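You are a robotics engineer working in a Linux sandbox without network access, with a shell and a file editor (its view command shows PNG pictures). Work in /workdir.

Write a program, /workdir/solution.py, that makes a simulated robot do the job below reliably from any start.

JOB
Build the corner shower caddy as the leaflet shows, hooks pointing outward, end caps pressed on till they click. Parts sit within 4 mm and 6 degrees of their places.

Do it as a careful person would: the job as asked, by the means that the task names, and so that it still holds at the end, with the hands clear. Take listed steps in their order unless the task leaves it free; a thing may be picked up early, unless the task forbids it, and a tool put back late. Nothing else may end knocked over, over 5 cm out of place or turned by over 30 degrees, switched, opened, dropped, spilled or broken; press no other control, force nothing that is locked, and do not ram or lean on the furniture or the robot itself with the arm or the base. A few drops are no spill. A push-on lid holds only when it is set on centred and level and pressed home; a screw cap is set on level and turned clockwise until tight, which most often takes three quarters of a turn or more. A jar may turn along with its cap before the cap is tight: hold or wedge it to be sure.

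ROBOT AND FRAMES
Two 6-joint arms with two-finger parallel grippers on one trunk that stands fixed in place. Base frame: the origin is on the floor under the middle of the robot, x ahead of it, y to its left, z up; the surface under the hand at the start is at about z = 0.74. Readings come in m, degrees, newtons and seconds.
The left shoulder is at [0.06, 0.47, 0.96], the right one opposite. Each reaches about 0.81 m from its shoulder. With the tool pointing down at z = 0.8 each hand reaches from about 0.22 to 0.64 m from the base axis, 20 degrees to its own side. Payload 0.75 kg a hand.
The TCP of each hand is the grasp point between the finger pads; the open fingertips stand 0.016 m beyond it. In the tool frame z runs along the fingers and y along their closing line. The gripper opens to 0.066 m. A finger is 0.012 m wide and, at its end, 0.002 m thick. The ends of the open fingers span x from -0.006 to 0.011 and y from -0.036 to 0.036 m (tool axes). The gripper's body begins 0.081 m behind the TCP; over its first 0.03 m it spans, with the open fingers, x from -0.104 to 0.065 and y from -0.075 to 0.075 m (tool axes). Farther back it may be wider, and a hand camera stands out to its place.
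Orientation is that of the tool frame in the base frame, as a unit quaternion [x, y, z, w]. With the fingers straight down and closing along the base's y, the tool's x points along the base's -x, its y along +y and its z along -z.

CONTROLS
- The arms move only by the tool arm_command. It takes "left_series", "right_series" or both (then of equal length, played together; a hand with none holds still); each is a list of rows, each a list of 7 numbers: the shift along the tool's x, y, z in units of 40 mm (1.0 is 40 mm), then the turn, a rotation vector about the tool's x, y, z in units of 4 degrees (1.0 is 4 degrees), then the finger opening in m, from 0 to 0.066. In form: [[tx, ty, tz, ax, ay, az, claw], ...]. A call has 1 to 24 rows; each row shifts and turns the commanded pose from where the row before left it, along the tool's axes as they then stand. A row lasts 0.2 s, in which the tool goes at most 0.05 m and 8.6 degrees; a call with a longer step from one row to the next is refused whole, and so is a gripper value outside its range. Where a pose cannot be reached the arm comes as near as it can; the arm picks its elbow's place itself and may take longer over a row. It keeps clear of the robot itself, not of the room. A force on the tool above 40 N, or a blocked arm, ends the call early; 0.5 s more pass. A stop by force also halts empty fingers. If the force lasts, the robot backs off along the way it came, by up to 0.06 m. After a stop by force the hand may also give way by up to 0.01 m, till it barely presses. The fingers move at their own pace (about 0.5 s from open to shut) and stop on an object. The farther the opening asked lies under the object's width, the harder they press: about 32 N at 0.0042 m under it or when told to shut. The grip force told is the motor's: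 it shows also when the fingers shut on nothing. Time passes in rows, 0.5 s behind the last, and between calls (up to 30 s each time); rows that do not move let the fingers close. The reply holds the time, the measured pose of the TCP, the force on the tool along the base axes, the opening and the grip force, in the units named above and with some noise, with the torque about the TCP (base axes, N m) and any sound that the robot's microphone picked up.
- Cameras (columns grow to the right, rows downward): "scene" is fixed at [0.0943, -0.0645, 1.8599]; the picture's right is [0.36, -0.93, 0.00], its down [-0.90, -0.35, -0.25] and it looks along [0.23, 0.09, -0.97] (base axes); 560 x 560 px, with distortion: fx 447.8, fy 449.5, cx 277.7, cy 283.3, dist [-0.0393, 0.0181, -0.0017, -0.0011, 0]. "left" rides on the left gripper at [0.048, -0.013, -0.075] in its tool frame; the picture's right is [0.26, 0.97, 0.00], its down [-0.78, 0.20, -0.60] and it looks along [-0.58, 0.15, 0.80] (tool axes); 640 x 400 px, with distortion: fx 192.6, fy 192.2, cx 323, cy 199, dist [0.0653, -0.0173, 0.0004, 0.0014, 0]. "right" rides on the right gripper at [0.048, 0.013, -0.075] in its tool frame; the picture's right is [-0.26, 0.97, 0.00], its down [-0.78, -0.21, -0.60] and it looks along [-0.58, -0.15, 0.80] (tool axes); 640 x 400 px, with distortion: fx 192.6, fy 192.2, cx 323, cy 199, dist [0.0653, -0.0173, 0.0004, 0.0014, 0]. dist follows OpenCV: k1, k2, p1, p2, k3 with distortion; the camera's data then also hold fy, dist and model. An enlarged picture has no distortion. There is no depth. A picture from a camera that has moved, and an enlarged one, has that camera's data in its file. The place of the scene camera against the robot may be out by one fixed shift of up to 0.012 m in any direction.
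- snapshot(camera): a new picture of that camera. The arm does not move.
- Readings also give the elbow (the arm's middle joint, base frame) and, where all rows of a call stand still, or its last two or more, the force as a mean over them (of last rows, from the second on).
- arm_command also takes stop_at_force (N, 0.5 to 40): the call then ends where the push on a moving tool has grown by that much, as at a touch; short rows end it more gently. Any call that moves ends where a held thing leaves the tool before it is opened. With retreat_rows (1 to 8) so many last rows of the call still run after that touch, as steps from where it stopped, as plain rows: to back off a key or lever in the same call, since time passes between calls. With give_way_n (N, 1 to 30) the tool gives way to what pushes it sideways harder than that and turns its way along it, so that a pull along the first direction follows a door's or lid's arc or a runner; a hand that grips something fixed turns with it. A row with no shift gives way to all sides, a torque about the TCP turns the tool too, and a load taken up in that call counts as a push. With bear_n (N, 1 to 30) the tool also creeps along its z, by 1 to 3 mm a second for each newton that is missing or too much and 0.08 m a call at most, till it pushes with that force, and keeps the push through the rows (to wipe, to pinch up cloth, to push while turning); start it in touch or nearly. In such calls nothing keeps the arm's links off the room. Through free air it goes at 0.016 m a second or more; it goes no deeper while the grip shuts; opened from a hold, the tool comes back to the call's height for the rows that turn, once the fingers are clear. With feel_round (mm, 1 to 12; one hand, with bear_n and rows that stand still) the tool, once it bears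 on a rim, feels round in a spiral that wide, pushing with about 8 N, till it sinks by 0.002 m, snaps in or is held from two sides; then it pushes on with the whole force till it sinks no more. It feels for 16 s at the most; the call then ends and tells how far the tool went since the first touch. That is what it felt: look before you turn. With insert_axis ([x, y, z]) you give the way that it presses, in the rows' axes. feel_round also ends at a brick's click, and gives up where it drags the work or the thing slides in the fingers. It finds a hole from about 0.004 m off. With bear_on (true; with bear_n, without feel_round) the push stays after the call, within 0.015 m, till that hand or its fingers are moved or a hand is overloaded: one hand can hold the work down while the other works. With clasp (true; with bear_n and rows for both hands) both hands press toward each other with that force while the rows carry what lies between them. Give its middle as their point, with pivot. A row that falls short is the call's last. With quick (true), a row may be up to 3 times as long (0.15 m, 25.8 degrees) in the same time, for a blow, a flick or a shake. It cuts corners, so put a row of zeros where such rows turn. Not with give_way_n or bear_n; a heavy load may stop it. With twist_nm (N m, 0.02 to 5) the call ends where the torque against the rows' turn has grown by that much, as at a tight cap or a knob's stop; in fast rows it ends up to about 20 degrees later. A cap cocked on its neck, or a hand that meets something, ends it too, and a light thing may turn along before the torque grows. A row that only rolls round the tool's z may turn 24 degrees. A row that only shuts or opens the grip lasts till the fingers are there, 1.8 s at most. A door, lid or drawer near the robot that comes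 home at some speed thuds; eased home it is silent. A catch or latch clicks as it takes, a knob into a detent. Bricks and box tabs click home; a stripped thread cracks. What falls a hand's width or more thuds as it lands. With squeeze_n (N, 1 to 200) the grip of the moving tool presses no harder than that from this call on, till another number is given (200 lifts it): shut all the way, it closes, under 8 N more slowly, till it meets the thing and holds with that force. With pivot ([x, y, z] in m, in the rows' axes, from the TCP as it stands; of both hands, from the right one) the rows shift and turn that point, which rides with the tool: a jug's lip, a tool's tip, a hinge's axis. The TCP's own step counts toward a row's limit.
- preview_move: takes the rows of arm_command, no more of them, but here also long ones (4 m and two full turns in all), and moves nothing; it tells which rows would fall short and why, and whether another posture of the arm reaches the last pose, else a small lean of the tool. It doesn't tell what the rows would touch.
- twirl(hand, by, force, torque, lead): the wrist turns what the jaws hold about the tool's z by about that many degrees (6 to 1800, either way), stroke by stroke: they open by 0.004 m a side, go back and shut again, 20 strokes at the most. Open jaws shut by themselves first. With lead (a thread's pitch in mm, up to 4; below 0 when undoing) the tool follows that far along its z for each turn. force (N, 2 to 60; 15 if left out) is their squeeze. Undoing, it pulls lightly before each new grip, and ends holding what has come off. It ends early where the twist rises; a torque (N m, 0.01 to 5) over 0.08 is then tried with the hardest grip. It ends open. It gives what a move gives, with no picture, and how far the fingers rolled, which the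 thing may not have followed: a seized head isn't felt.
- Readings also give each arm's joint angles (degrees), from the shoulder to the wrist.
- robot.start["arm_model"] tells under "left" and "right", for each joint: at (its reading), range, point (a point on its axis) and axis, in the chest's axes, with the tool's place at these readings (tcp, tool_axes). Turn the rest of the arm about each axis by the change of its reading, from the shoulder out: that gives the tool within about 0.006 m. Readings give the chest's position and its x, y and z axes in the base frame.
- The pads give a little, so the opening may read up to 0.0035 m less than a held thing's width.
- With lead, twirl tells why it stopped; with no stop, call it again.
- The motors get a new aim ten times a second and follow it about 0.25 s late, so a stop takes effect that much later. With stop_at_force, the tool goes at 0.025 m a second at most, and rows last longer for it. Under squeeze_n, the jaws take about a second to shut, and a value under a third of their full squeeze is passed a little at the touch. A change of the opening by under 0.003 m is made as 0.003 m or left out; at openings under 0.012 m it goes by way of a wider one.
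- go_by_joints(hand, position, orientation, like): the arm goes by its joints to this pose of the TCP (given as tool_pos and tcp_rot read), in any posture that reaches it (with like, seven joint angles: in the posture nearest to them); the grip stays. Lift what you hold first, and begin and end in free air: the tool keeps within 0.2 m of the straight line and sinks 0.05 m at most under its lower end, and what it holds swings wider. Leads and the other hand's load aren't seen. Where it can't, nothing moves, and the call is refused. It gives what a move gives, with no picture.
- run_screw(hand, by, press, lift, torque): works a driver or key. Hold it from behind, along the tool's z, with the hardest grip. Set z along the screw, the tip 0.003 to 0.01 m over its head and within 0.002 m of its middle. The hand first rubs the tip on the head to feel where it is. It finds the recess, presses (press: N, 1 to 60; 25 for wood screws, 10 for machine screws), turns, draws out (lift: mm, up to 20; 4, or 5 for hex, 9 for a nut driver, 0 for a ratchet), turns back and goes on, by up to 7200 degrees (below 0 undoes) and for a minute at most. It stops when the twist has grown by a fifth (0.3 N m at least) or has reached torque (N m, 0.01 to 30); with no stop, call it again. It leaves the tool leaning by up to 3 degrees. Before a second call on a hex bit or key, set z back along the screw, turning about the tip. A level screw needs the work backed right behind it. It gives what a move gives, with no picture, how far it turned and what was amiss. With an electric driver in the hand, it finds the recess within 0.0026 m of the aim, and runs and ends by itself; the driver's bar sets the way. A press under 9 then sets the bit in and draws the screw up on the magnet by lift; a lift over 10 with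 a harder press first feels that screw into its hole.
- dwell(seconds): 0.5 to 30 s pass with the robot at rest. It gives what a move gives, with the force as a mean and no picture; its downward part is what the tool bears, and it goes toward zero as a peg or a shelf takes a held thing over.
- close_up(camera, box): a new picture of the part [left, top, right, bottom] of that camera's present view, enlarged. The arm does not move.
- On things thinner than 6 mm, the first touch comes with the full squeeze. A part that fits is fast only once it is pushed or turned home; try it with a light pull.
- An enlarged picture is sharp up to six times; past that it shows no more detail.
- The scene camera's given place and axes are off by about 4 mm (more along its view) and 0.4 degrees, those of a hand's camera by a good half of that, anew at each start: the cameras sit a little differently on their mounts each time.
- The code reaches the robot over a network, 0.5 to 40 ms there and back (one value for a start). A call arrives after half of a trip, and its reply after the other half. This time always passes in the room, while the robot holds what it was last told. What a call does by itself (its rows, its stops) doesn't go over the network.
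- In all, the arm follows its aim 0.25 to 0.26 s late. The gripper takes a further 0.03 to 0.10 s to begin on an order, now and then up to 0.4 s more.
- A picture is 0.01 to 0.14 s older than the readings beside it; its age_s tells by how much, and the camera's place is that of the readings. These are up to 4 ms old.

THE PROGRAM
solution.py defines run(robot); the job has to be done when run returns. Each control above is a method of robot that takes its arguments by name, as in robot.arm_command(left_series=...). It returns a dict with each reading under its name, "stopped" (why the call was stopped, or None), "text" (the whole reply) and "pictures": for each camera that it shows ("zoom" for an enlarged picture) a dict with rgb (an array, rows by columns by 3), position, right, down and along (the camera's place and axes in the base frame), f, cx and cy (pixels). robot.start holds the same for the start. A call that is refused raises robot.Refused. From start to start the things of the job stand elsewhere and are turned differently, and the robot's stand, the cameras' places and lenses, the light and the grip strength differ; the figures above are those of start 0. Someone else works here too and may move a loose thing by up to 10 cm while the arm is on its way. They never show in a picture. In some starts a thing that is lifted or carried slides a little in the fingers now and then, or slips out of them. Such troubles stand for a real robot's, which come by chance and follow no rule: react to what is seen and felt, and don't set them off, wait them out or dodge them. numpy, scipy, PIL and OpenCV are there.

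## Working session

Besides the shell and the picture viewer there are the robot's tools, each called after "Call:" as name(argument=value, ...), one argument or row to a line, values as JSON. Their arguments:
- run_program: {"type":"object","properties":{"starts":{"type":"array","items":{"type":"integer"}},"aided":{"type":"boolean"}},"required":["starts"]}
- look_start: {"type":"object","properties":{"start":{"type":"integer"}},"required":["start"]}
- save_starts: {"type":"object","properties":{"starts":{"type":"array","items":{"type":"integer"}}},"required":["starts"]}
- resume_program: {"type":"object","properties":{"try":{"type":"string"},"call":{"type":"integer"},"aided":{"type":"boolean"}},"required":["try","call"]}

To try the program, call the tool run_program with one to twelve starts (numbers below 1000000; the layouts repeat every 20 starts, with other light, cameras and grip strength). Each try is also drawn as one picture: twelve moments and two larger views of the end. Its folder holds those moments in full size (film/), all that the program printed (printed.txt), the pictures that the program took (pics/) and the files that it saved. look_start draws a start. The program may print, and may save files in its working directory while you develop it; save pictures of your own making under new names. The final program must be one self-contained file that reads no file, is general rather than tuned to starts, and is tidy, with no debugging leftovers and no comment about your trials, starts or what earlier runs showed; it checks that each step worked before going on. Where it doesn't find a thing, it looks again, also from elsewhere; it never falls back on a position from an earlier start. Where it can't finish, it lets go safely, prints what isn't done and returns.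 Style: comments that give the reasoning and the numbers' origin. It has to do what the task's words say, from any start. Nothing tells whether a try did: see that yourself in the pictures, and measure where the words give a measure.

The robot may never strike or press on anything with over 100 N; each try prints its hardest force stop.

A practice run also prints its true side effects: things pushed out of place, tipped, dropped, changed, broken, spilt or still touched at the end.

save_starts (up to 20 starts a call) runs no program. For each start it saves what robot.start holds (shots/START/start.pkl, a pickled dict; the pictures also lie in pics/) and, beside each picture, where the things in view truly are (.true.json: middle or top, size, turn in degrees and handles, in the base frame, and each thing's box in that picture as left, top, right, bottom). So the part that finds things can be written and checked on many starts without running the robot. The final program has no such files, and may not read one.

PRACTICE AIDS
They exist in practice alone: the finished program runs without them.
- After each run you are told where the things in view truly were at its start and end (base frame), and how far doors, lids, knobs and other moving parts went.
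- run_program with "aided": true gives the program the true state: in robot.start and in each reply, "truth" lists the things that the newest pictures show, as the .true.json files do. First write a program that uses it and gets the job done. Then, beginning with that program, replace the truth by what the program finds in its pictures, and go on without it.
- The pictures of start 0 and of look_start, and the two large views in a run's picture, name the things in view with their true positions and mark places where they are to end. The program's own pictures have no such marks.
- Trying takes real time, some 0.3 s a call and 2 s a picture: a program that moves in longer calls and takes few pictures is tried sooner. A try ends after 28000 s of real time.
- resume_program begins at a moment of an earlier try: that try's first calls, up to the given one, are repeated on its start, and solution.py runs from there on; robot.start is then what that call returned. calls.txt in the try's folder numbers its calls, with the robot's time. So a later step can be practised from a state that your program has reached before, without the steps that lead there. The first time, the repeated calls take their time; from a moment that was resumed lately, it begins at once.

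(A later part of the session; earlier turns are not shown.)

```bash
cd /workdir && cat dev/s5_world.py
```

```text
# ---------------------------------------------------------------------------
# The table top: what lies where, as the cameras on the hands tell it
# ---------------------------------------------------------------------------

class Thing(Body):
    """A part of the kit or a holder. It looks the same after a turn by its period (0: any turn)."""

    def __init__(self, estimate, name, solids, period=360):
        super().__init__(estimate, solids)
        self.name, self.period = name, period
        self.cloud = surface(solids, 4)
        self.height = max(solid.vertices[:, 2].max() for solid in solids) / MM
        self.known = self.fitted = False
        self.loosen(np.zeros(6))


def aimed(point, heading, tilt):
    """The tool at a point, its fingers leaning from straight down towards the heading by the tilt.
    The camera is then behind and under the fingers."""
    return pose(point) @ turn("z", heading) @ turn("y", 180 - tilt)


HAND_CLOUD = surface(HAND, 12)
FINGER_CLOUD = surface(finger_solids(0)[:1], 4)


def finger_cloud(opening):
    one = FINGER_CLOUD + [0, opening * MM / 2, 0]
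    return np.r_[one, one * [1, -1, 1]]


def room(obstacles, points, most=25.0):
    """The gap (mm) between these points and the obstacles or the table."""
    gap = obstacles.query(points, distance_upper_bound=most * MM)[0].min()
    return min(gap / MM, (points[:, 2].min() - TABLE_Z) / MM, most)


def outline(view, bodies):
    """A mask of the pixels that the bodies cover."""
    mask = np.zeros(view.valid.shape, np.uint8)
    for body in bodies:
        T = inv(view.T) @ body.T
        for solid in body.solids:
            corners = apply(T, solid.vertices)
            corners = view.pixels(corners[corners[:, 2] > 2 * MM])
            if len(corners) > 2:
                cv2.fillConvexPoly(mask, cv2.convexHull(np.round(corners).astype(np.int32)), 1)
    return mask > 0


CELL = 0.004
PLAN = np.stack(np.meshgrid(np.arange(0.15, 0.85, CELL), np.arange(-0.72, 0.72, CELL), [TABLE_Z],
                            indexing="ij"), -1)[:, :, 0]


def footprint(points, margin):
    """The cells of the table's plan within a margin (mm) of the outline round these points."""
    outside = np.ones(PLAN.shape[:2], np.uint8)
    cells = np.round((points - PLAN[0, 0])[:, 1::-1] / CELL).astype(np.int32)
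    cv2.fillConvexPoly(outside, cv2.convexHull(cells), 0)
    return cv2.distanceTransform(outside, cv2.DIST_L2, 5) * CELL <= margin * MM


class Bench:
    def __init__(self, robot):
        self.robot, self.estimate, self.things = robot, Estimate(), []
        self.left, self.right = self.arms = [Arm(robot, side, self.estimate) for side in ("left", "right")]
        self.hook_shelf = self.add("hook shelf", hook_shelf_solids())
        self.soap_shelf = self.add("soap shelf", soap_shelf_solids())
        self.base = self.add("base", base_solids())
        self.soap_pan = self.add("soap pan", pan_solids(85, 20, BLUE), 180)
        self.drip_pan = self.add("drip pan", pan_solids(110, 22, BLACK), 180)
        self.pot = self.add("brush pot", pot_solids(), 0)
        self.soap = self.add("soap", soap_solids(), 180)
        self.grid = self.add("drain grid", grid_solids(), 180)
        self.board = self.add("board", board_solids())
        self.rack = self.add("rack", rack_solids(), 180)
        self.hooks = [self.add("hook", hook_solids()) for _ in range(2)]
        self.caps = [self.add("end cap", cap_solids(), 0) for _ in range(3)]
        self.long_legs = [self.add("long leg", leg_solids(LONG_LEG), 0) for _ in range(3)]
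        self.short_legs = [self.add("short leg", leg_solids(SHORT_LEG), 0) for _ in range(3)]
        self.legs, self.holders = self.long_legs + self.short_legs, [self.board, self.rack]
        for thing, place in zip(self.hooks + self.caps, BOARD_HOOKS + BOARD_CAPS):
            thing.put(self.board, place, spread(1, 0.3, 0.5, 2))
        self.bare, self.leads = np.zeros(PLAN.shape[:2], bool), []

    def add(self, *description):
        self.things.append(Thing(self.estimate, *description))
        return self.things[-1]

    def known(self):
        return [thing for thing in self.things if thing.known]

    def standing(self):
        return [thing for thing in self.known() if not any(thing.rides_on(arm.hand) for arm in self.arms)]

    def other(self, arm):
        return self.left if arm is self.right else self.right

    def photo(self, arm):
        return View(self.robot.snapshot(camera=arm.side)["pictures"][arm.side], arm.camera)

    def close_up(self, arm, points, margin=12.0):
        """An enlarged picture that takes in these points and a margin (mm) round them."""
        lens = self.robot.start["pictures"][arm.side]
        size = np.array(lens["rgb"].shape[1::-1])
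        points = apply(inv(arm.camera.T), points)
        depth = np.maximum(points[:, 2:], 0.03)
        pixels = np.clip(points[:, :2] / depth * lens["f"] + [lens["cx"], lens["cy"]], 0, size)
        rim = margin * MM * lens["f"] / np.median(depth)
        # Pictures are sharp up to six times.
        box = size * np.clip(np.max((np.ptp(pixels, 0) + 2 * rim) / size), 1 / 5, 0.8)
        corner = np.clip((pixels.min(0) + pixels.max(0) - box) / 2, 0, size - box)
        reply = self.robot.close_up(camera=arm.side, box=np.round(np.r_[corner, corner + box]).astype(int).tolist())
        return View(reply["pictures"]["zoom"], arm.camera)

    def sights(self, views, wanted):
        return [(view, list(wanted), self.known() + [arm.fingers for arm in self.arms]
                 + [arm.hand for arm in self.arms if arm.camera is not view.camera]) for view in views]

    def support(self, views, things):
        """For each thing: the share of its expected edges that the views bear out, and their number."""
        found, count = sum(Lines(*sight, spacing=4.0).support() for sight in self.sights(views, things))
        return found / np.maximum(count, 1), count

    def agreement(self, views, things):
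        share, count = self.support(views, things)
        return share @ count / (count.sum() + 4)

    def match(self, views, wanted, judged, reaches=(5, 2.5, 1.2), enough=0.75):
        """Fit the wanted things. If the judged ones agree badly, search more widely and keep the best."""
        start, results = self.estimate.save(), []
        for boldness in (0, 1.2, 2.2):
            self.estimate.restore(start)
            if boldness:
                self.estimate.search(self.sights(views, wanted), boldness)
            self.estimate.fit(self.sights(views, wanted), reaches)
            results.append((self.agreement(views, judged), self.estimate.save()))
            if results[-1][0] > enough:
                break
        agreement, best = max(results, key=lambda result: result[0])
        self.estimate.restore(best)
        dev.note('   match', [t.name for t in judged][:2], np.array([r[0] for r in results]))  #D
        return agreement

    def plan_view(self, view, image, height):
        """An image redrawn as seen from above, true to scale at a height over the table."""
        points = apply(inv(view.T), PLAN + height * UP)
        pixels = np.where(points[..., 2:] > 0.05, np.clip(view.pixels(points), -9, 9999), -9)
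        return cv2.remap(image.astype(np.float32), pixels.astype(np.float32), None, cv2.INTER_LINEAR)

    @staticmethod
    def well_seen(view, points):
        """Near enough, and seen steeply enough, to tell the small parts apart."""
        rays = view.T[:3, 3] - points
        return (length(rays) < 0.52) & (unit(rays)[..., 2] > 0.6)

    def contrast(self, view):
        """Each pixel's tone against that of the bare table, and which pixels nothing known covers."""
        free = view.valid & ~outline(view, self.sights([view], [])[0][2])
        tones = tone(view.slopes(0.8)[0])
        middle = (np.abs(PLAN[..., 0] - 0.48) < 0.16) & (np.abs(PLAN[..., 1]) < 0.55)
        middle &= self.plan_view(view, free, 0) > 0.99
        table = np.median(self.plan_view(view, tones, 0)[middle] if middle.any() else tones[free], 0)
        return tones - table, free

    def guesses(self, thing, view, rest):
        """Poses on the table, likeliest first, at which a patch has the thing's colour and outline."""
        contrast, free = self.contrast(view)
        weight = np.array([0.5, 1, 1])  # brightness changes with the light, hue much less
        wanted = (tone(0.9 * np.array(thing.solids[0].colour)) - tone(TABLE_COLOUR)) * weight
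        likeness = np.clip(1.2 - length(contrast * weight - wanted) ** 2 / (0.7 * wanted @ wanted), 0, 1)
        cloud = apply(rest, thing.cloud)
        plan = self.plan_view(view, likeness * free, np.median(cloud[:, 2]))
        near = self.well_seen(view, PLAN)
        reach = int(length(cloud[:, :2]).max() / CELL) + 5
        found = []
        for yaw in np.arange(0, thing.period or 1, 12.0):
            shape = np.zeros((2 * reach + 1,) * 2, np.float32)
            cells = np.round(apply(turn("z", yaw), cloud)[:, 1::-1] / CELL).astype(np.int32) + reach
            cv2.fillConvexPoly(shape, cv2.convexHull(cells), 1)
            border = cv2.dilate(shape, np.ones((7, 7))) - shape
            response = cv2.filter2D(plan, -1, shape / shape.sum() - 0.7 * border / border.sum(),
                                    borderType=cv2.BORDER_CONSTANT)
            peaks = near & (response > 0.2) & (response == cv2.dilate(response, np.ones((15, 15))))
            found += [(value, yaw, point) for value, point in zip(response[peaks], PLAN[peaks])]
        chosen = []
        for value, yaw, point in sorted(found, key=lambda guess: -guess[0]):
            if all(length(point - p) > 0.04 or abs(wrap(yaw - y, thing.period or 1)) > 50 for _, y, p in chosen):
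                chosen.append((value, yaw, point))
        dev.note('  guesses', thing.name, [(round(float(v), 2), int(y), p[:2]) for v, y, p in chosen[:3]])  #D
        return [pose(point) @ turn("z", yaw) @ rest for value, yaw, point in chosen[:6] if value > 0.5 * chosen[0][0]]

    def group(self, thing):
        """A thing and all that stands on it."""
        return [other for other in self.things if other.rides_on(thing)]

    def lose(self, thing):
        """A thing is not where it should be. That is still the first place to look for it."""
        thing.put(None, thing.T, np.zeros(6))
        self.leads.append((thing, thing.T[:3, 3]))
        for member in self.group(thing):
            member.known = False

    def find(self, thing, arm, view, rest=np.eye(4)):
        """Look for a thing anywhere in this wide view, and make sure of it in a close-up.
        What looks right but is partly hidden is noted as a lead for a later look."""
        start, results = self.estimate.save(), []
        group = self.group(thing)
        for T in self.guesses(thing, view, rest):
            thing.put(None, T, spread(9, 0.2, 0.1, 8))
            results.append((self.match([view], group, group, (7, 4)), self.estimate.save()))
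            self.estimate.restore(start)
            if results[-1][0] > 0.75:
                break
        for agreement, state in sorted(results, key=lambda result: -result[0])[:2]:
            self.estimate.restore(state)
            cloud = np.concatenate([apply(member.T, member.cloud[::3]) for member in group])
            pixels = view.pixels(apply(inv(view.T), cloud))
            columns, rows = pixels[view.inside(pixels)].astype(int).T
            whole = np.sum(~outline(view, [arm.fingers])[rows, columns]) / len(cloud)
            dev.note('   try', thing.name, round(agreement, 2), round(whole, 2), thing.T[:2, 3], round(yaw_of(thing.T)))  #D
            if agreement > 0.42 and whole < 0.97:
                self.leads.append((thing, thing.T[:3, 3]))
            elif agreement > 0.42:
                near = self.close_up(arm, cloud)
                thing.loosen(spread(2, 0, 0, 2))
                agreement = self.match([near], self.known() + group, group)
                dev.note('   CONFIRM', thing.name, agreement)  #D
                dev.show([near], self.known() + group, self, 'find')  #D
                if agreement > 0.55:
                    for member in group:
                        member.known = True
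                    return
        self.estimate.restore(start)

    def locate(self, arm):
        """Take a wide picture and work out from the known things where the hand truly is."""
        view, landmarks = self.photo(arm), self.standing()
        self.age()
        start = self.estimate.save()
        if landmarks and self.match([view], landmarks, landmarks, (7, 4, 2), 0.68) < 0.45:
            self.estimate.restore(start)
        return view

    def inspect(self, thing, arms, more=np.zeros((0, 3))):
        """Take close looks at a thing, and at some more points, from these hands. Returns the views."""
        views = [self.close_up(arm, np.r_[apply(thing.T, thing.cloud[::5]), more]) for arm in arms]
        self.age()
        dev.snap(self, 'look', (views, thing))  #D
        self.match(views, self.known(), [thing], enough=0.7)
        return views

    def age(self):
        """Nothing is taken to stand quite still between two looks."""
        for thing in self.standing():
            thing.loosen(spread(0.1, 0.05, 0.05, 0.1) if thing.parent else spread(0.4, 0, 0, 0.2))

    def retire(self, arm):
        """Draw the hand back to its own side, high over the table."""
        side = np.sign(arm.shoulder[1])
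        T = aimed((0.34, side * 0.33, 1.03), -side * 27, 15)
        if length(T[:3, 3] - arm.hand.T[:3, 3]) > 0.04:
            self.travel(arm, T)

    def glance(self, point, tilt=None, heading=None):
        """Look at a point from a third of a metre with the nearer hand, the more slantwise the farther
        off it is. Shut fingers leave the most of the picture free. Returns the arm and its view."""
        arm = min(self.arms, key=lambda arm: (arm.held is not None, length(point - arm.shoulder)))
        tilt = tilt or np.clip(75 * (length((point - arm.shoulder)[:2]) - 0.2), 0, 45)
        T = aimed(point, arm.bearing(point) if heading is None else heading, tilt) @ shift(-20, 0, -300)
        if length(self.other(arm).hand.T[:2, 3] - T[:2, 3]) < 0.35:
            self.retire(self.other(arm))
        self.travel(arm, T, opening=0)
        return arm, self.locate(arm)

    def scan(self, point):
        """Look round a point for whatever is missing, and note where the table is bare."""
        arm, view = self.glance(np.r_[point[:2], TABLE_Z])
        for thing in self.missing():
            self.find(thing, arm, view)
        contrast, free = self.contrast(view)
        plain = free & (np.abs(contrast[..., 0]) < 0.3) & (length(contrast[..., 1:]) < 0.06)
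        self.bare |= (self.plan_view(view, plain, 0) > 0.7) & self.well_seen(view, PLAN)
        dev.show([view], self.known(), self, 'survey')  #D

    def missing(self):
        return [thing for thing in self.things if not thing.known and not thing.parent and thing not in self.legs]

    def seek(self):
        """Follow the leads, then go over the whole table, till nothing is missing."""
        stops = [(x, y) for x in (0.45, 0.3, 0.6) for y in (0.45, 0.25, 0.05, -0.05, -0.25, -0.45)]
        for _ in range(len(stops) + 6):
            self.leads = [lead for lead in self.leads if not lead[0].known]
            if not self.missing():
                return
            if self.leads or stops:
                self.scan(self.leads.pop(0)[1] if self.leads else stops.pop(0))
        raise Mishap("cannot find the " + ", ".join(thing.name for thing in self.missing()))

    def survey(self):
        for arm in self.arms:
            # The fingers are always in the same place, and so tell how the camera sits on its mount.
            view = View(self.robot.start["pictures"][arm.side], arm.camera)
            self.estimate.fit([(view, [arm.fingers], [])], (8, 5, 3, 1.5))
        for x, y in ((0.54, 0.32), (0.52, 0.02), (0.36, 0.15), (0.38, 0.45)):
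            self.scan((x, y))
            self.scan((x, -y))
        self.seek()
        self.sort_legs()

    def sort_legs(self):
        """Tell the long legs from the short ones by trying both shapes on each peg of the rack."""
        arm, _ = self.glance(self.rack.T[:3, 3] + 0.05 * UP, 30, 0)
        view = self.close_up(arm, apply(self.rack.T, [(x, 0, z) for x in (-0.135, 0.135) for z in (0, 0.134)]))
        self.match([view], self.known(), self.known())
        doubt, start, lead = spread(1.5, 0.3, 0.5, 0), self.estimate.save(), []
        for place in RACK_PLACES:
            scores = []
            for leg in (self.long_legs[0], self.short_legs[0]):
                leg.put(self.rack, self.rack.T @ place, doubt)
                scores.append(self.match([view], [leg], [leg], (4, 2), 0.0))
                self.estimate.restore(start)
            lead.append(scores[1] - scores[0])
        dev.note('legs', np.array(lead))  #D
        for leg, number in zip(self.legs, np.argsort(lead)):
            leg.put(self.rack, self.rack.T @ RACK_PLACES[number], doubt)
            leg.known = True
        self.match([view], self.known(), self.legs, enough=0.0)
        dev.show([view], self.known(), self, 'legs')  #D
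        dev.compare(self)  #D

    def forearm(self, arm, q):
        """Points along the axis of the forearm, which is 60 mm thick."""
        frames = arm.frames(q)
        return np.linspace(frames[2][:3, 3], frames[3][:3, 3], 16)

    def obstacles(self, without=None, other=None):
        """A search tree over all that stands on the table, and over the other arm if that is given."""
        clouds = [apply(thing.T, thing.cloud) for thing in self.standing() if thing is not without]
        if other:
            clouds += [apply(other.hand.T, np.r_[HAND_CLOUD, finger_cloud(other.width)])]
            clouds += [self.forearm(other, other.q) + step for step in 0.03 * np.r_[np.eye(3), -np.eye(3)]]
        return cKDTree(np.concatenate(clouds))

    def travel(self, arm, T, opening=None):
        """Rise, swing over at the least height that clears everything, and come down to T."""
        obstacles, best = self.obstacles(other=self.other(arm)), (-np.inf, None)
        cloud = np.r_[HAND_CLOUD, finger_cloud(arm.width)[::3], finger_cloud(opening or arm.width)[::3]]
        if arm.held:
            cloud = np.r_[cloud, apply(inv(arm.hand.T) @ arm.held.T, arm.held.cloud[::4])]

        def raised(start, height):
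            start = pose(max(0.02, height - start[2, 3]) * UP) @ start
            inward = pose(0.01 * unit((arm.shoulder - start[:3, 3]) * [1, 1, 0]))
            for _ in range(15):
                if arm.joints_for(start)[2] < LOWEST[2]:
                    start = inward @ start
            return start

        lowest = min(arm.hand.T[2, 3], T[2, 3])
        for height in np.arange(lowest, max(lowest + 0.01, 1.17), 0.025):
            over = raised(arm.hand.T, height), raised(T, height)
            ends = [arm.joints_for(end) for end in over]
            least = np.inf
            for q in np.linspace(*ends, 2 + int(np.abs(ends[1] - ends[0]).max() / 2.5)):
                least = min(least, room(obstacles, apply(arm.frames(q)[-1] @ arm.hand.offset, cloud)),
                            room(obstacles, self.forearm(arm, q), 60) - 30)
                if least <= best[0]:
                    break
            if least > best[0]:
                best = least, over
            if least > 22:
                break
        dev.note('  travel', arm.side, T[:3, 3], 'room', best[0], 'via', best[1][0][2, 3], best[1][1][2, 3], arm.joints_for(T).round())  #D
        if best[0] < 6:
            raise Mishap(f"no free way for the {arm.side} arm")
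        first, last = best[1]
        arm.go([*(between(arm.hand.T, first, k / 4) for k in range(1, 5)),
                *(between(last, T, k / 4) for k in range(5))], 24 if arm.held else 36, opening)
```

```bash
cd /workdir && cat dev/s6_task.py
```

```text
# ---------------------------------------------------------------------------
# Handling: ways to hold each part, and picking it up and setting it down
# ---------------------------------------------------------------------------

# A held part may slide and swivel along the pads, but hardly across them.
IN_GRIP = np.array([2.5 * MM, 0.6 * MM, 2.5 * MM, 2 * DEG, 5 * DEG, 2 * DEG])


class Hold:
    """A way to hold a part. The fingers close level, over (x, y) of the part, and their tips come
    down to the given height on it. A tilt gives reach and lets the camera see under the part."""

    def __init__(self, x, y, tips, heading, tilt, width, opening, cost):
        pinch = np.array([x, y, tips + 6 * np.cos(tilt * DEG) + 7 * abs(np.sin(tilt * DEG))]) * MM
        self.tool = aimed(pinch, heading, tilt) @ inv(PINCH)
        self.tips, self.width, self.opening, self.cost = tips, width, opening, cost
        self.text = (round(x), round(y), heading, tilt)  #D


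def holds(thing):
    name, found = thing.name, []

    def add(x, y, tips, heading, width, opening, best_tilt, cost=0.0, tilts=range(0, 51, 10)):
        found.extend(Hold(x, y, tips, heading, tilt, width, opening, cost + ((tilt - best_tilt) / 20) ** 2)
                     for tilt in tilts)

    if name in ("base", "hook shelf", "soap shelf"):
        # By a straight wall, where that passes nearest to the tray's centre of mass.
        for side in (1, -1):
            x, y = apply(shift(0, TRAY_CORNER) @ turn("z", 45 * side), [-side * TRAY_WALL / 2 * MM, -0.08, 0])[:2] / MM
            add(x, y, TRAY_FLOOR + 2 + (BASE_FEET if name == "base" else 0), 90 + 45 * side, TRAY_WALL, 18, 20)
    elif name.endswith("leg"):
        add(0, 0, thing.height - SPIGOT - 32, 0, 20, 36, 30, tilts=range(10, 61, 10))
    elif name == "end cap":
        add(0, 0, 14, 0, 22, 36, 25)
    elif name == "hook":
        for heading, width in ((90, 14), (0, 22), (180, 22)):
            add(0, -3.7, 2, heading, width, width + 14, 10)
    elif name == "brush pot":
        add(0, 0, 45, 0, 51, WIDE_OPEN, 25)
    elif name == "drain grid":
        # By the ends of a fin. The farther off the middle, the more room is left beside the pot.
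        for fin in (4.7, 14.2, 23.6):
            add(-fin, 0, 14, 0, 46, 58, 25, fin / 10)
    elif name == "soap":
        for back in (0, 8, 16):
            add(-back, 0, 3.5, 0, 40, 54, 25, back / 10)
    else:
        add(0, 0, 9, 0, 56, WIDE_OPEN, 20)
    return found


def likenesses(thing):
    """The turns that leave a thing looking the same."""
    return [turn("z", angle) for angle in range(0, 360, thing.period or 15)]


def deviation(thing, goal):
    """How far a thing is from a pose: sideways and up or down in mm, and its lean and turn in degrees."""
    error = inv(goal) @ thing.T
    return np.abs([length(error[:2, 3]) / MM, error[2, 3] / MM, tilt_of(error),
                   wrap(yaw_of(error), thing.period) if thing.period else 0.0])


def overlap(thing, T):
    """How far (mm) the fingertips of a tool at T reach down beside a thing."""
    return max(0.0, apply(thing.T, thing.cloud)[:, 2].max() - apply(T, finger_cloud(0))[:, 2].min()) / MM


class Place:
    """Where one of some like things belongs: on what fills another place, or else on the table.
    The thing enters its seat by depth (mm), and is let go by drop (mm) above it."""

    def __init__(self, things, on, local, depth=0.0, drop=0.0):
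        self.things, self.on, self.local, self.depth, self.drop = things, on, local, depth, drop
        self.thing = None

    @property
    def T(self):
        return self.on.thing.T @ self.local if self.on else self.local


class Handler:
    def __init__(self, bench):
        self.bench = bench

    @staticmethod
    def effort(arm, T, opening, obstacles):
        """How awkward it is to come down on T: tight, near a joint's limit, or bearing on the soft forearm roll."""
        ease = arm.ease(T)
        if ease < 1 or arm.ease(lifted(T, 45)) < -5:
            return np.inf
        gap = min(min(room(obstacles, apply(lifted(T, up), finger_cloud(opening))),
                      room(obstacles, apply(lifted(T, up), HAND_CLOUD)) - 3) for up in (0, 25, 55, 90))
        q = arm.joints_for(T)
        return np.inf if gap < 1.8 else 12 / gap + 15 / (ease + 3) + (q[3] / 90) ** 2 + (q[5] / 120) ** 2

    def best_turn(self, arm, thing, T, tool, opening, obstacles):
        return min(((self.effort(arm, T @ turned @ tool, opening, obstacles), turned) for turned in likenesses(thing)),
                   key=lambda option: option[0])

    def choose(self, thing, start, goal, arms):
        """The best arm, hold and turn for taking a thing from one pose to another, if there is any."""
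        obstacles, own = self.bench.obstacles(without=thing), cKDTree(thing.cloud)
        least, best = np.inf, None
        for hold in sorted(holds(thing), key=lambda hold: hold.cost):
            if own.query(apply(hold.tool, HAND_CLOUD))[0].min() < 7 * MM:
                continue
            for arm in arms:
                cost, turned = self.best_turn(arm, thing, start, hold.tool, hold.opening, obstacles)
                if hold.cost + cost < least:
                    cost += self.best_turn(arm, thing, goal, hold.tool, hold.width + 5, obstacles)[0]
                if hold.cost + cost < least:
                    least, best = hold.cost + cost, (arm, hold, turned)
        dev.note(' choose', thing.name, least, best and (best[0].side, best[1].text))  #D
        return best

    def stand_by(self, arm, point):
        """Keep out of the other hand's way, looking at its work from the side."""
        heading = arm.bearing(point) - 27 * np.sign(arm.shoulder[1])
        T = aimed(point + 0.02 * UP, heading, 48) @ shift(-10, 0, -300)
        if length(T[:3, 3] - arm.hand.T[:3, 3]) > 0.04:
            self.bench.travel(arm, T, opening=0)

    def pick(self, thing, arm, hold, turned):
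        """Look closely at a thing from just above it, and grip it."""
        bench, was = self.bench, thing.T
        T = was @ turned @ hold.tool
        bench.travel(arm, lifted(T, overlap(thing, T) + 22), hold.opening)
        thing.loosen(spread(1.5, 0.2, 0.2, 1.5))
        views = bench.inspect(thing, [arm])
        dev.look(bench, views, thing, 'pick')  #D
        if bench.agreement(views, [thing]) < 0.45:
            moved_with_holder = thing.parent in bench.holders and bench.agreement(views, bench.group(thing.parent)) < 0.4
            bench.lose(thing.parent if moved_with_holder else thing)
        if not thing.known or deviation(thing, was)[0] > 12:
            raise Mishap(f"the {thing.name} is not where it was")
        T = thing.T @ turned @ hold.tool
        arm.settle(lifted(T, overlap(thing, T) + 6), PINCH[:3, 3], 1.2)
        for height in np.linspace(overlap(thing, T) + 6, 0, 2 + int(overlap(thing, T) / 16))[1:]:
            arm.slide(lifted(T, height))
            if arm.miss(T, PINCH[:3, 3])[2] > height + 4.5:
                raise Mishap(f"the fingers met something on their way to the {thing.name}")
        dev.note('  at grasp', arm.miss(T, PINCH[:3, 3]))  #D
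        arm.set_fingers(0)
        dev.note('  width', arm.width, hold.width, arm.miss(T, PINCH[:3, 3]), arm.reply[arm.side + '_gripper_force'])  #D
        if not max(1.0, hold.width - 5) < arm.width < hold.width + 3:
            arm.set_fingers(hold.opening)
            raise Mishap(f"the fingers missed the {thing.name}")
        # The pads centre the thing and turn it square to them; along them it stays as it was.
        slip = to_vector(inv(arm.hand.T @ PINCH) @ T @ PINCH) * [1, 0, 1, 0, 1, 0]
        arm.grip.put(arm.hand, arm.hand.T @ PINCH @ from_vector(slip), IN_GRIP)
        thing.put(arm.grip, arm.grip.T @ inv(turned @ hold.tool @ PINCH), np.zeros(6))
        arm.held = thing

    def let_go(self, arm):
        """Open as wide as there is room, and draw the fingers up clear of the thing."""
        thing, arm.held = arm.held, None
        thing.put(None, thing.T, spread(2, 2, 2, 3))
        arm.relax()
        obstacles = self.bench.obstacles(without=thing)
        spare = [more for more in (10, 13, 16) if room(obstacles, apply(arm.hand.T, finger_cloud(arm.width + more))) > 2]
        arm.set_fingers(arm.width + max(spare, default=7))
        arm.slide(lifted(arm.hand.T, overlap(thing, arm.hand.T) + 20))

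    def lower(self, arm, goal, start, end):
        """Lower the held thing between two heights over its goal, till something bears it.
        The joints give, so a few millimetres of lag are a few newtons. Returns the height reached."""
        T, height = arm.tool_for(goal), start
        while height > end:
            entered = height < start - 5
            step = min(5.5 if entered else 3, height - end)
            arm.follow([arm.joints_for(lifted(T, height - share * step)) for share in (0.7, 1)])
            height -= step
            reached = arm.miss(T, arm.load_point)[2]
            dev.note('    lower', height, arm.miss(T, arm.load_point), arm.reply[arm.side + '_wrist_force'])  #D
            if reached - height > (4 if entered else 2.8):
                break
        return reached

    def deliver(self, arm, place):
        """Carry the held thing over its place, line it up by eye and lower it into its seat."""
        bench, thing = self.bench, arm.held
        cost, turned = self.best_turn(arm, thing, lifted(place.T, place.drop), inv(thing.T) @ arm.hand.T,
                                      arm.width + 4, bench.obstacles())
        if cost == np.inf:
            raise Mishap(f"the {thing.name} lies awkwardly in the fingers")
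        # A hook hangs down farther than its pin, and has to be lined up before it passes the socket.
        hanging = max(place.depth, (place.T[2, 3] - apply(place.T, thing.cloud)[:, 2].min()) / MM)
        bench.travel(arm, arm.tool_for(lifted(place.T @ turned, hanging + 20)))
        arm.grip.loosen(IN_GRIP)
        for attempt in range(7):
            seat = apply(place.T, thing.cloud[thing.cloud[:, 2] < 0.01])
            views = bench.inspect(thing, bench.arms if place.on else [arm], seat)
            dev.look(bench, views, thing, 'hover')  #D
            over = lifted(place.T @ turned, (place.depth if attempt else hanging) + 3)
            off = deviation(thing, over)
            dev.note('  hover', off, 'grip', to_vector(inv(PINCH) @ arm.grip.anchor @ arm.grip.offset) / spread(1, 1, 1, 1), 'width', arm.width)  #D
            if np.any(off > [0.9, 2, 1, 0.7]):
                arm.settle(arm.tool_for(over), arm.load_point, 0.8 if place.on else 3, fresh=not attempt)
            if not place.on or np.all(off < [2, 3, 2, 1.5]):
                # A cap stops 2 mm short, on its catch.
                if self.lower(arm, place.T @ turned, place.depth + 3, place.drop or -2) < place.drop + 3.5:
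                    return
                arm.settle(arm.tool_for(over), arm.load_point, fresh=False)
            arm.grip.loosen(IN_GRIP / 2)
        raise Mishap(f"the {thing.name} does not go in")

    def press(self, arm, forces):
        """Push straight down, harder and harder, till a snap is heard. Each joint is aimed as far
        beyond its place as it will give under that force; what still strays sideways is taken back."""
        start, stray = arm.hand.T, np.zeros(3)
        give = arm.jacobian(arm.q)[:3].T @ (start[:3, :3].T @ -UP) / STIFFNESS / DEG
        for force in forces:
            arm.follow([arm.joints_for(shift(*-stray) @ start) + force * give] * 2)
            stray[:2] += 0.7 * arm.miss(start, PINCH[:3, 3])[:2]
            dev.note('    press', force, arm.miss(start, PINCH[:3, 3]), arm.reply[arm.side + '_wrist_force'])  #D
            if arm.snaps or length(arm.miss(start, PINCH[:3, 3])) > 8:
                break


# ---------------------------------------------------------------------------
# The job, in the order of the leaflet
# ---------------------------------------------------------------------------

class Fitter(Handler):
    def __init__(self, bench):
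        super().__init__(bench)
        self.site = Place([bench.base], None, np.eye(4))
        long_legs = [Place(bench.long_legs, self.site, shift(*post, PAD_TOP), PEG_TOP - PAD_TOP) for post in POSTS]
        hook_shelf = Place([bench.hook_shelf], self.site, shift(z=PAD_TOP + LONG_LEG), SPIGOT)
        short_legs = [Place(bench.short_legs, leg, shift(z=LONG_LEG + BUSH_TOP), SPIGOT - BUSH_TOP) for leg in long_legs]
        soap_shelf = Place([bench.soap_shelf], self.site, lifted(hook_shelf.local, BUSH_TOP + SHORT_LEG), SPIGOT)
        soap_pan = Place([bench.soap_pan], soap_shelf, shift(0, SOAP_SEAT_Y, TRAY_FLOOR), 6)
        # The fingers do not fit between the grid and its pan, so they stop at the pan's rim.
        grid = Place([bench.grid], soap_pan, shift(z=PAN_FLOOR), 18, drop=5)
        self.places = [
            Place([bench.drip_pan], self.site, shift(0, DRIP_SEAT_Y, BASE_FEET + TRAY_FLOOR), 6),
            *long_legs,
            hook_shelf,
            *(Place(bench.hooks, hook_shelf, socket, HOOK_PIN) for socket in SOCKETS),
            *short_legs,
            soap_shelf,
            *(Place(bench.caps, leg, shift(z=SHORT_LEG + BUSH_TOP), SPIGOT - BUSH_TOP) for leg in short_legs),
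            soap_pan,
            Place([bench.pot], soap_shelf, shift(0, POT_SEAT_Y, TRAY_FLOOR), 6),
            grid,
            Place([bench.soap], grid, shift(z=GRID_HEIGHT), 1)]

    def choose_site(self):
        """Where to build: midway between the arms and as near as the table and the large things allow."""
        bench, base = self.bench, self.bench.base
        front = min(apply(thing.T, thing.cloud)[:, 0].min() for thing in bench.things)
        staying = [*bench.holders, bench.hook_shelf, bench.soap_shelf]
        obstacles = cKDTree(np.concatenate([apply(thing.T, thing.cloud) for thing in staying]))

        def cost(T):
            gaps = [obstacles.query(apply(between(base.T, T, k / 4), base.cloud[::8]), distance_upper_bound=0.04)[0].min()
                    for k in range(1, 5)]
            return T[0, 3] + 1.3 * abs(T[1, 3]) + 10 * (max(0, 0.032 - gaps[-1]) + max(0, 0.02 - min(gaps)))

        nearest = max(0.39, front + 0.09)
        self.site.local = min((pose((nearest + x, y, TABLE_Z)) @ turn("z", -90) for x in np.arange(0, 0.07, 0.01)
                               for y in np.arange(-0.06, 0.061, 0.01)), key=cost)
        dev.note('site', self.site.T[:3, 3] * 1000, cost(self.site.T))  #D

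    def in_the_way(self):
        """The cells in which the middle of a small part would hinder the base, or be hard to get at later."""
        base = self.bench.base
        there = apply(self.site.T, base.cloud)
        return footprint(there, 100) | footprint(np.r_[there, apply(base.T, base.cloud)], 60)

    def spots(self, thing, arm):
        """Poses on bare table for a thing, the handiest for this arm first."""
        taken = ~cv2.morphologyEx(self.bench.bare.astype(np.uint8), cv2.MORPH_CLOSE, np.ones((5, 5))).astype(bool)
        for other in self.bench.standing():
            if other is not thing:
                taken |= footprint(apply(other.T, other.cloud), 8 + other.height / 4)
        found, forbidden = [], self.in_the_way()
        for yaw in range(-90, 90, 30):
            # The fingers need 20 mm on each long side.
            shape = np.zeros((51, 51), np.uint8)
            widened = apply(turn("z", yaw), np.r_[thing.cloud + [0, 0.02, 0], thing.cloud - [0, 0.02, 0]])
            cv2.fillConvexPoly(shape, cv2.convexHull(np.round(widened[:, 1::-1] / CELL).astype(np.int32) + 25), 1)
            free = (cv2.dilate(taken.astype(np.uint8), shape) == 0) & ~forbidden
            for point in PLAN[::2, ::2][free[::2, ::2]]:
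                # At half reach and askew to the arm, a thing can be taken with the hand at any tilt.
                cost = (length(point - thing.T[:3, 3]) + 2 * abs(length((point - arm.shoulder)[:2]) - 0.4)
                        + abs(abs(wrap(yaw - arm.bearing(point), 180)) - 55) / 400)
                found.append((cost, point, yaw))
        chosen = []
        for _, point, yaw in sorted(found, key=lambda spot: spot[0]):
            if len(chosen) < 8 and all(length(point - p) > 0.04 or abs(wrap(yaw - y, 180)) > 50 for p, y in chosen):
                chosen.append((point, yaw))
        return [pose(point) @ turn("z", yaw) for point, yaw in chosen]

    def set_down(self, arm, T):
        thing = arm.held
        self.deliver(arm, Place([thing], None, T, 1))
        self.let_go(arm)
        thing.put(None, flat(thing.T), spread(2, 0.2, 0.1, 3))

    def put_aside(self, thing, goal=None):
        """Move a thing to a free spot; with a goal, to one from which it can be taken there."""
        bench = self.bench
        dev.note('ASIDE', thing.name)  #D
        dev.snap(self.bench, 'step', self)  #D
        for arm in sorted(bench.arms, key=lambda arm: length(arm.shoulder - thing.T[:3, 3])):
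            for T in self.spots(thing, arm):
                plan = self.choose(thing, thing.T, T, [arm])
                if plan and (goal is None or self.choose(thing, T, goal, bench.arms)):
                    dev.note('  spot', T[:3, 3], yaw_of(T))  #D
                    bench.retire(bench.other(arm))
                    self.pick(thing, *plan)
                    return self.set_down(arm, T)
        raise Mishap(f"no room to put the {thing.name} aside")

    def draw_base(self):
        """The arms cannot work on the base where it stands. It is too heavy to lift by its rim,
        so the small parts are cleared away and it is slid along the table."""
        bench, base = self.bench, self.bench.base
        for thing in (bench.pot, bench.soap, bench.grid, bench.soap_pan, bench.drip_pan):
            if (self.in_the_way() & footprint(thing.T[None, :3, 3], 0)).any():
                self.put_aside(thing)
        dev.note('BASE')  #D
        dev.snap(self.bench, 'step', self)  #D
        plan = self.choose(base, base.T, self.site.T, bench.arms)
        if not plan:
            raise Mishap("no way to hold the base")
        arm = plan[0]
        self.stand_by(bench.other(arm), self.site.T[:3, 3])
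        self.pick(base, *plan)
        T = arm.tool_for(self.site.T)
        T[2, 3] = arm.hand.T[2, 3]
        arm.slide(T, 10)
        for _ in range(2):
            arm.follow(np.linspace(arm.wish, arm.wish + 0.8 * (arm.joints_for(T) - arm.q), 4)[1:])
        self.let_go(arm)
        base.put(None, flat(base.T), spread(6, 0.2, 0.1, 4))
        views = bench.inspect(base, bench.arms)
        dev.look(bench, views, base, 'check')  #D
        dev.note('  CHECK base', deviation(base, self.site.T))  #D
        if bench.agreement(views, [base]) < 0.5:
            bench.lose(base)
        if not base.known or np.any(deviation(base, self.site.T) > [20, 3, 3, 8]):
            raise Mishap("the base did not come along")
        self.site.thing = base

    def fit(self, place):
        """Fetch a thing for this place, set it in, and see that it sits right."""
        bench = self.bench
        dev.note('FIT', place.things[0].name)  #D
        dev.snap(self.bench, 'step', self)  #D
        arm = next((arm for arm in bench.arms if arm.held), None)
        if not arm:
            loose = [thing for thing in place.things if all(thing is not other.thing for other in self.places)]
            thing = min(loose, key=lambda thing: length(thing.T[:3, 3] - place.T[:3, 3]))
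            plan = self.choose(thing, thing.T, lifted(place.T, place.drop), bench.arms)
            if not plan:
                return self.put_aside(thing, lifted(place.T, place.drop))
            arm = plan[0]
            self.stand_by(bench.other(arm), place.T[:3, 3])
            self.pick(thing, *plan)
            arm.slide(lifted(arm.hand.T, 25), 6)
        thing, arm.snaps = arm.held, 0
        self.deliver(arm, place)
        if thing in bench.caps:
            self.press(arm, range(6, 31, 4))
        self.let_go(arm)
        seated = min((place.T @ turned for turned in likenesses(thing)), key=lambda T: abs(yaw_of(inv(T) @ thing.T)))
        thing.put(bench.base, seated, spread(1, 2, 1.5, 2))
        bench.base.loosen(spread(1, 0, 0, 0.5))
        views = bench.inspect(thing, bench.arms)
        dev.look(bench, views, thing, 'check')  #D
        dev.note('  CHECK', thing.name, deviation(thing, place.T))  #D
        if bench.agreement(views, [thing]) < 0.45 or np.any(deviation(thing, place.T) > [3, 3, 5.3, 5]):
            raise Mishap(f"the {thing.name} does not sit right")
        place.thing = thing

    def recover(self):
        """After a mishap: back off, see what the hands still hold, and find what has gone astray."""
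        for arm in self.bench.arms:
            if arm.held:
                arm.set_fingers(0)
                if arm.width < 1:
                    self.bench.lose(arm.held)
                    arm.held = None
            if arm.hand.T[2, 3] < 1.05:
                arm.slide(lifted(arm.hand.T, 30))
        self.bench.seek()

    def build(self):
        for _ in range(4):
            try:
                if not self.site.thing:
                    self.draw_base()
                for place in self.places:
                    while not place.thing:
                        self.fit(place)
                break
            except Mishap as mishap:
                dev.note('MISHAP', mishap)  #D
                dev.snap(self.bench, 'mishap', self)  #D
                self.recover()
        for arm in self.bench.arms:
            self.bench.retire(arm)


def run(robot):
    bench = Bench(robot)
    fitter = Fitter(bench)
    bench.survey()
    fitter.choose_site()
    fitter.build()
```

```bash
cd /workdir && cat dev/harness.py dev/wrapper.py dev/why.py replay.py; ls runs | tail -30; df -h . | tail -1; cat dev/resume.txt
```

```text
"""Development support: logging, overlays, snapshots, replay."""
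import pickle,os,time,json,io,glob,sys
import numpy as np,cv2
np.set_printoptions(precision=2,suppress=True,linewidth=200,legacy='1.25')
PARTS=['s1_geom','s2_parts','s3_vision','s4_arm','s5_world','s6_task']
def source(folder='/workdir/dev'): return ''.join(open(f'{folder}/{p}.py').read() for p in PARTS)
def load(text=None):
    import types
    m=types.ModuleType('caddy');sys.modules['caddy']=m;m.dev=Dev(m)
    text=text or source();name='/tmp/caddy_%d.py'%os.getpid();open(name,'w').write(text);exec(compile(text,name,'exec'),m.__dict__);return m
class Recorder:
    def __init__(s,robot,dev,n=0):
        s.robot=robot;s.dev=dev;s.start=robot.start;s.Refused=robot.Refused;s.n=n;s.f=open('calls.pkl','wb');s.keep('start',{},robot.start);dev.robot=s
    def keep(s,name,kw,r):
        r=dict(r);r['pictures']={k:{a:b for a,b in p.items() if a!='rgb'} for k,p in (r.get('pictures') or {}).items()}
        if r.get('truth'): s.dev.truth=r['truth']
        pickle.dump((s.n,name,kw,r),s.f);s.f.flush()
    def __getattr__(s,name):
        def call(**kw):
            s.n+=1;t=time.time();r=getattr(s.robot,name)(**kw);s.dev.wait+=time.time()-t;s.keep(name,kw,r)
            odd=[l for l in r['text'].split('\n') if l and not l.startswith(('t:','left_','right_','chest','left joints','right joints')) and name=='arm_command']
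            if odd: s.dev.note('  TEXT',odd)
            return r
        return call
def calls(run):
    f=open(run+'/calls.pkl','rb');out=[]
    try:
        while 1: out.append(pickle.load(f))
    except Exception: pass
    files=sorted((f for f in glob.glob(run+'/pics/*.png')),key=lambda f:int(f.split('/')[-1].split('_')[0]))
    for c in out:
        for k,p in c[3]['pictures'].items():
            f=[f for f in files[:3] if f.endswith(k+'.png')]
            if f: p['file']=f[0];files.remove(f[0])
    return out
def with_rgb(run,c):
    r=dict(c[3]);r['pictures']={k:dict(p,rgb=cv2.imread(p['file'])[...,::-1]) for k,p in r['pictures'].items()};return r
class Replay:
    class Refused(Exception): pass
    def __init__(s,run,dev,n=0):
        s.run=run;s.calls=calls(run);s.start=with_rgb(run,s.calls[0]) if s.calls[0][0]==0 else None;s.i=[c[0] for c in s.calls].index(n);s.n=n;dev.robot=s;s.dev=dev
    def arm_command(s,**kw):
        while s.i+1<len(s.calls) and s.calls[s.i+1][1]=='arm_command': s.i+=1
        s.n=s.calls[s.i][0];return [c for c in s.calls[:s.i+1] if c[1] in('arm_command','start')][-1][3]
    def picture(s,**kw):
        s.i+=1
        while s.calls[s.i][1]=='arm_command': s.i+=1
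        s.n=s.calls[s.i][0];r=with_rgb(s.run,s.calls[s.i]);s.dev.truth=r.get('truth') or s.dev.truth;return r
    snapshot=close_up=picture
OFF={'base':(0,-2,13),'hook shelf':(0,-6,10),'soap shelf':(0,-1.5,10),'hook':(0,-13,-11),'long leg':(0,0,62),'short leg':(0,0,47),'drip pan':(0,0,11),'soap pan':(0,0,10),'drain grid':(0,0,12.5),'soap':(0,0,10),'brush pot':(0,0,35)}
TRUE={'base':'caddy base','hook':'flannel hook','soap':'rose soap'}
def truth_of(st):
    D={}
    for c in('scene','left','right'):
        for t in json.load(open(f'/workdir/shots/{st%20}/pics/000_{c}.true.json'))['things']: D[tuple(t['centre'])]=t
    return list(D.values())
def sheet(ims,out,cols):
    h=max(i.shape[0] for i in ims);w=max(i.shape[1] for i in ims);W=np.zeros((h*((len(ims)+cols-1)//cols),w*cols,3),'u1')
    for k,i in enumerate(ims): W[h*(k//cols):h*(k//cols)+i.shape[0],w*(k%cols):w*(k%cols)+i.shape[1]]=i
    cv2.imwrite(out,W[...,::-1],[cv2.IMWRITE_JPEG_QUALITY,92] if out.endswith('jpg') else [])
class Dev:
    def __init__(s,m): s.m=m;s.out='.';s.f=None;s.robot=None;s.t0=time.time();s.truth=None;s.wait=0;s.quiet=False
    def open(s,out):
        s.out=out;os.makedirs(out+'/v',exist_ok=True);s.f=open(out+'/log.txt','w')
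    def note(s,*a):
        if not s.quiet: print('%3d %4.0f'%(s.robot.n if s.robot else 0,time.time()-s.t0),*[round(x,2) if isinstance(x,float) else x for x in a],file=s.f,flush=True)
    def draw(s,view,wanted,bench):
        im=np.clip(view.rgb*(125/max(40,np.percentile(view.rgb,80))),0,255).astype('u1')
        L=s.m.Lines(*bench.sights([view],wanted)[0],spacing=5)
        if len(L.points):
            L.measure(5);ok=np.any((np.abs(L.places)<1.2+.00025*view.f/L.points[:,2:])&(L.weights>.25),1)
            for u,o in zip(L.pixels,ok): cv2.circle(im,tuple(int(round(x*8)) for x in u),5,(0,255,0) if o else (255,0,0),-1,cv2.LINE_AA,3)
        return im
    def show(s,views,wanted,bench,tag):
        for k,v in enumerate(views):
            im=s.draw(v,wanted,bench);cv2.putText(im,f'{s.robot.n} {tag}',(4,394),0,.5,(255,255,0));sheet([im],f'{s.out}/v/{s.robot.n:04d}{"abcd"[k]}_{tag.replace(" ","_")}.jpg',1)
    def look(s,bench,views,thing,tag):
        s.show(views,bench.known(),bench,tag+' '+thing.name);rest=[t for t in bench.known() if t is not thing]
        s.note('  look',tag,thing.name,np.array([bench.agreement([v],[thing]) for v in views]),'rest',np.array([bench.agreement([v],rest) for v in views]));s.compare(bench,[thing])
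    def compare(s,bench,things=None):
        m=s.m
        for t in things or bench.known():
            if t.name not in OFF or not s.truth: continue
            c=m.apply(t.T,np.array(OFF[t.name])*1e-3);same=[x for x in s.truth if x['name']==TRUE.get(t.name,t.name)]
            if not same: continue
            x=min(same,key=lambda x:m.length(c-x['centre']))
            s.note('  truth',t.name,(c-x['centre'])*1e3,'yaw',float(m.wrap(m.yaw_of(t.T)-x['yaw'],t.period or 1e-9)),'tilt',float(m.tilt_of(t.T)),x.get('tilt'))
    def snap(s,bench,tag,extra=None):
        m=s.m;solids={id(x):(i,k) for i,t in enumerate(bench.things) for k,x in enumerate(t.solids)}
        class P(pickle.Pickler):
            def persistent_id(p,o):
                if o is bench.robot: return 'robot'
                if isinstance(o,m.View): o.cache.clear()
                if isinstance(o,m.Solid): return solids.get(id(o))
        with open(f'{s.out}/v/{s.robot.n:04d}_{tag.replace(" ","_")}.pkl','wb') as f: P(f).dump((bench,extra))
    def unsnap(s,path,robot):
        class Fake: start=pickle.load(open('/workdir/shots/0/start.pkl','rb'))
        fresh=s.m.Bench(Fake)
        class U(pickle.Unpickler):
            def persistent_load(u,i): return robot if i=='robot' else fresh.things[i[0]].solids[min(i[1],len(fresh.things[i[0]].solids)-1)]
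        bench,extra=U(open(path,'rb')).load()
        for a,b in zip(bench.things,fresh.things):
            for k,v in b.__dict__.items():
                if k not in a.__dict__ or k in('solids','cloud','holds'): setattr(a,k,v)
        return bench,extra
import os,sys
os.environ['OMP_NUM_THREADS']=os.environ['OPENBLAS_NUM_THREADS']='1'
sys.path.insert(0,'/workdir/dev')
import harness
def run(robot):
    import cv2;cv2.setNumThreads(1)
    text=open('/workdir/dev/frozen.py').read();open('source.py','w').write(text)
    m=harness.load(text);m.dev.open('.');m.dev.truth=harness.truth_of(int(os.getcwd().split('start')[-1].split('_')[0]))
    try:
        if robot.start.get('t',1)>0:
            path=open('/workdir/dev/resume.txt').read().strip();n=int(os.path.basename(path)[:4]);R=harness.Recorder(robot,m.dev,n)
            R.start=harness.pickle.load(open('/workdir/shots/0/start.pkl','rb'))
            bench,fitter=m.dev.unsnap(path,R);fitter.build()
        else: m.run(harness.Recorder(robot,m.dev))
    finally: m.dev.note('END; waited',m.dev.wait)
import sys,glob;sys.path.insert(0,'/workdir/dev')
import harness,numpy as np
m=harness.load();globals().update(m.__dict__)
def last(run,tag='step'): return m.dev.unsnap(sorted(glob.glob(f'/workdir/runs/{run}*/v/*{tag}*.pkl'))[-1],None)
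def why(b,thing,T0,arms=None):
    ob=b.obstacles(without=thing)
    for arm in arms or b.arms:
        for h in holds(thing):
            for t in likenesses(thing)[:2]:
                T=T0@t@h.tool
                if arm.ease(T)>-18: print(arm.side[0],h.text,round(yaw_of(t)),'ease',round(arm.ease(T)),round(arm.ease(lifted(T,45))),arm.joints_for(T).round(),'gap',round(min(room(ob,apply(lifted(T,u),finger_cloud(h.opening))) for u in (0,25)),1),round(room(ob,apply(T,HAND_CLOUD)),1))
import os,sys
os.environ['OMP_NUM_THREADS']=os.environ['OPENBLAS_NUM_THREADS']='1'
sys.path.insert(0,'/workdir/dev')
import harness,cv2;cv2.setNumThreads(1)
for run in sys.argv[1:]:
    m=harness.load();out='/tmp/re/'+run.strip('/').split('/')[-1];os.system('rm -rf '+out);m.dev.open(out);m.dev.truth=harness.truth_of(int(run.strip('/').split('start')[-1]))
    m.Bench(harness.Replay(run,m.dev)).survey()
002_start0
003_start16
004_start0
005_start3
005_start9
006_start18
007_start13
008_start5
009_start5
010_start5
011_start0
011_start1
011_start2
011_start3
011_start4
011_start6
011_start7
011_start8
012_start3
013_start3
014_start3
015_start3
016_start3
017_start3
018_start3
019_start3
020_start0
020_start1
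020_start2
020_start4
/dev/vda        252G  2.9G   79G   4% /
/workdir/runs/018_start3/v/0531_step.pkl
```

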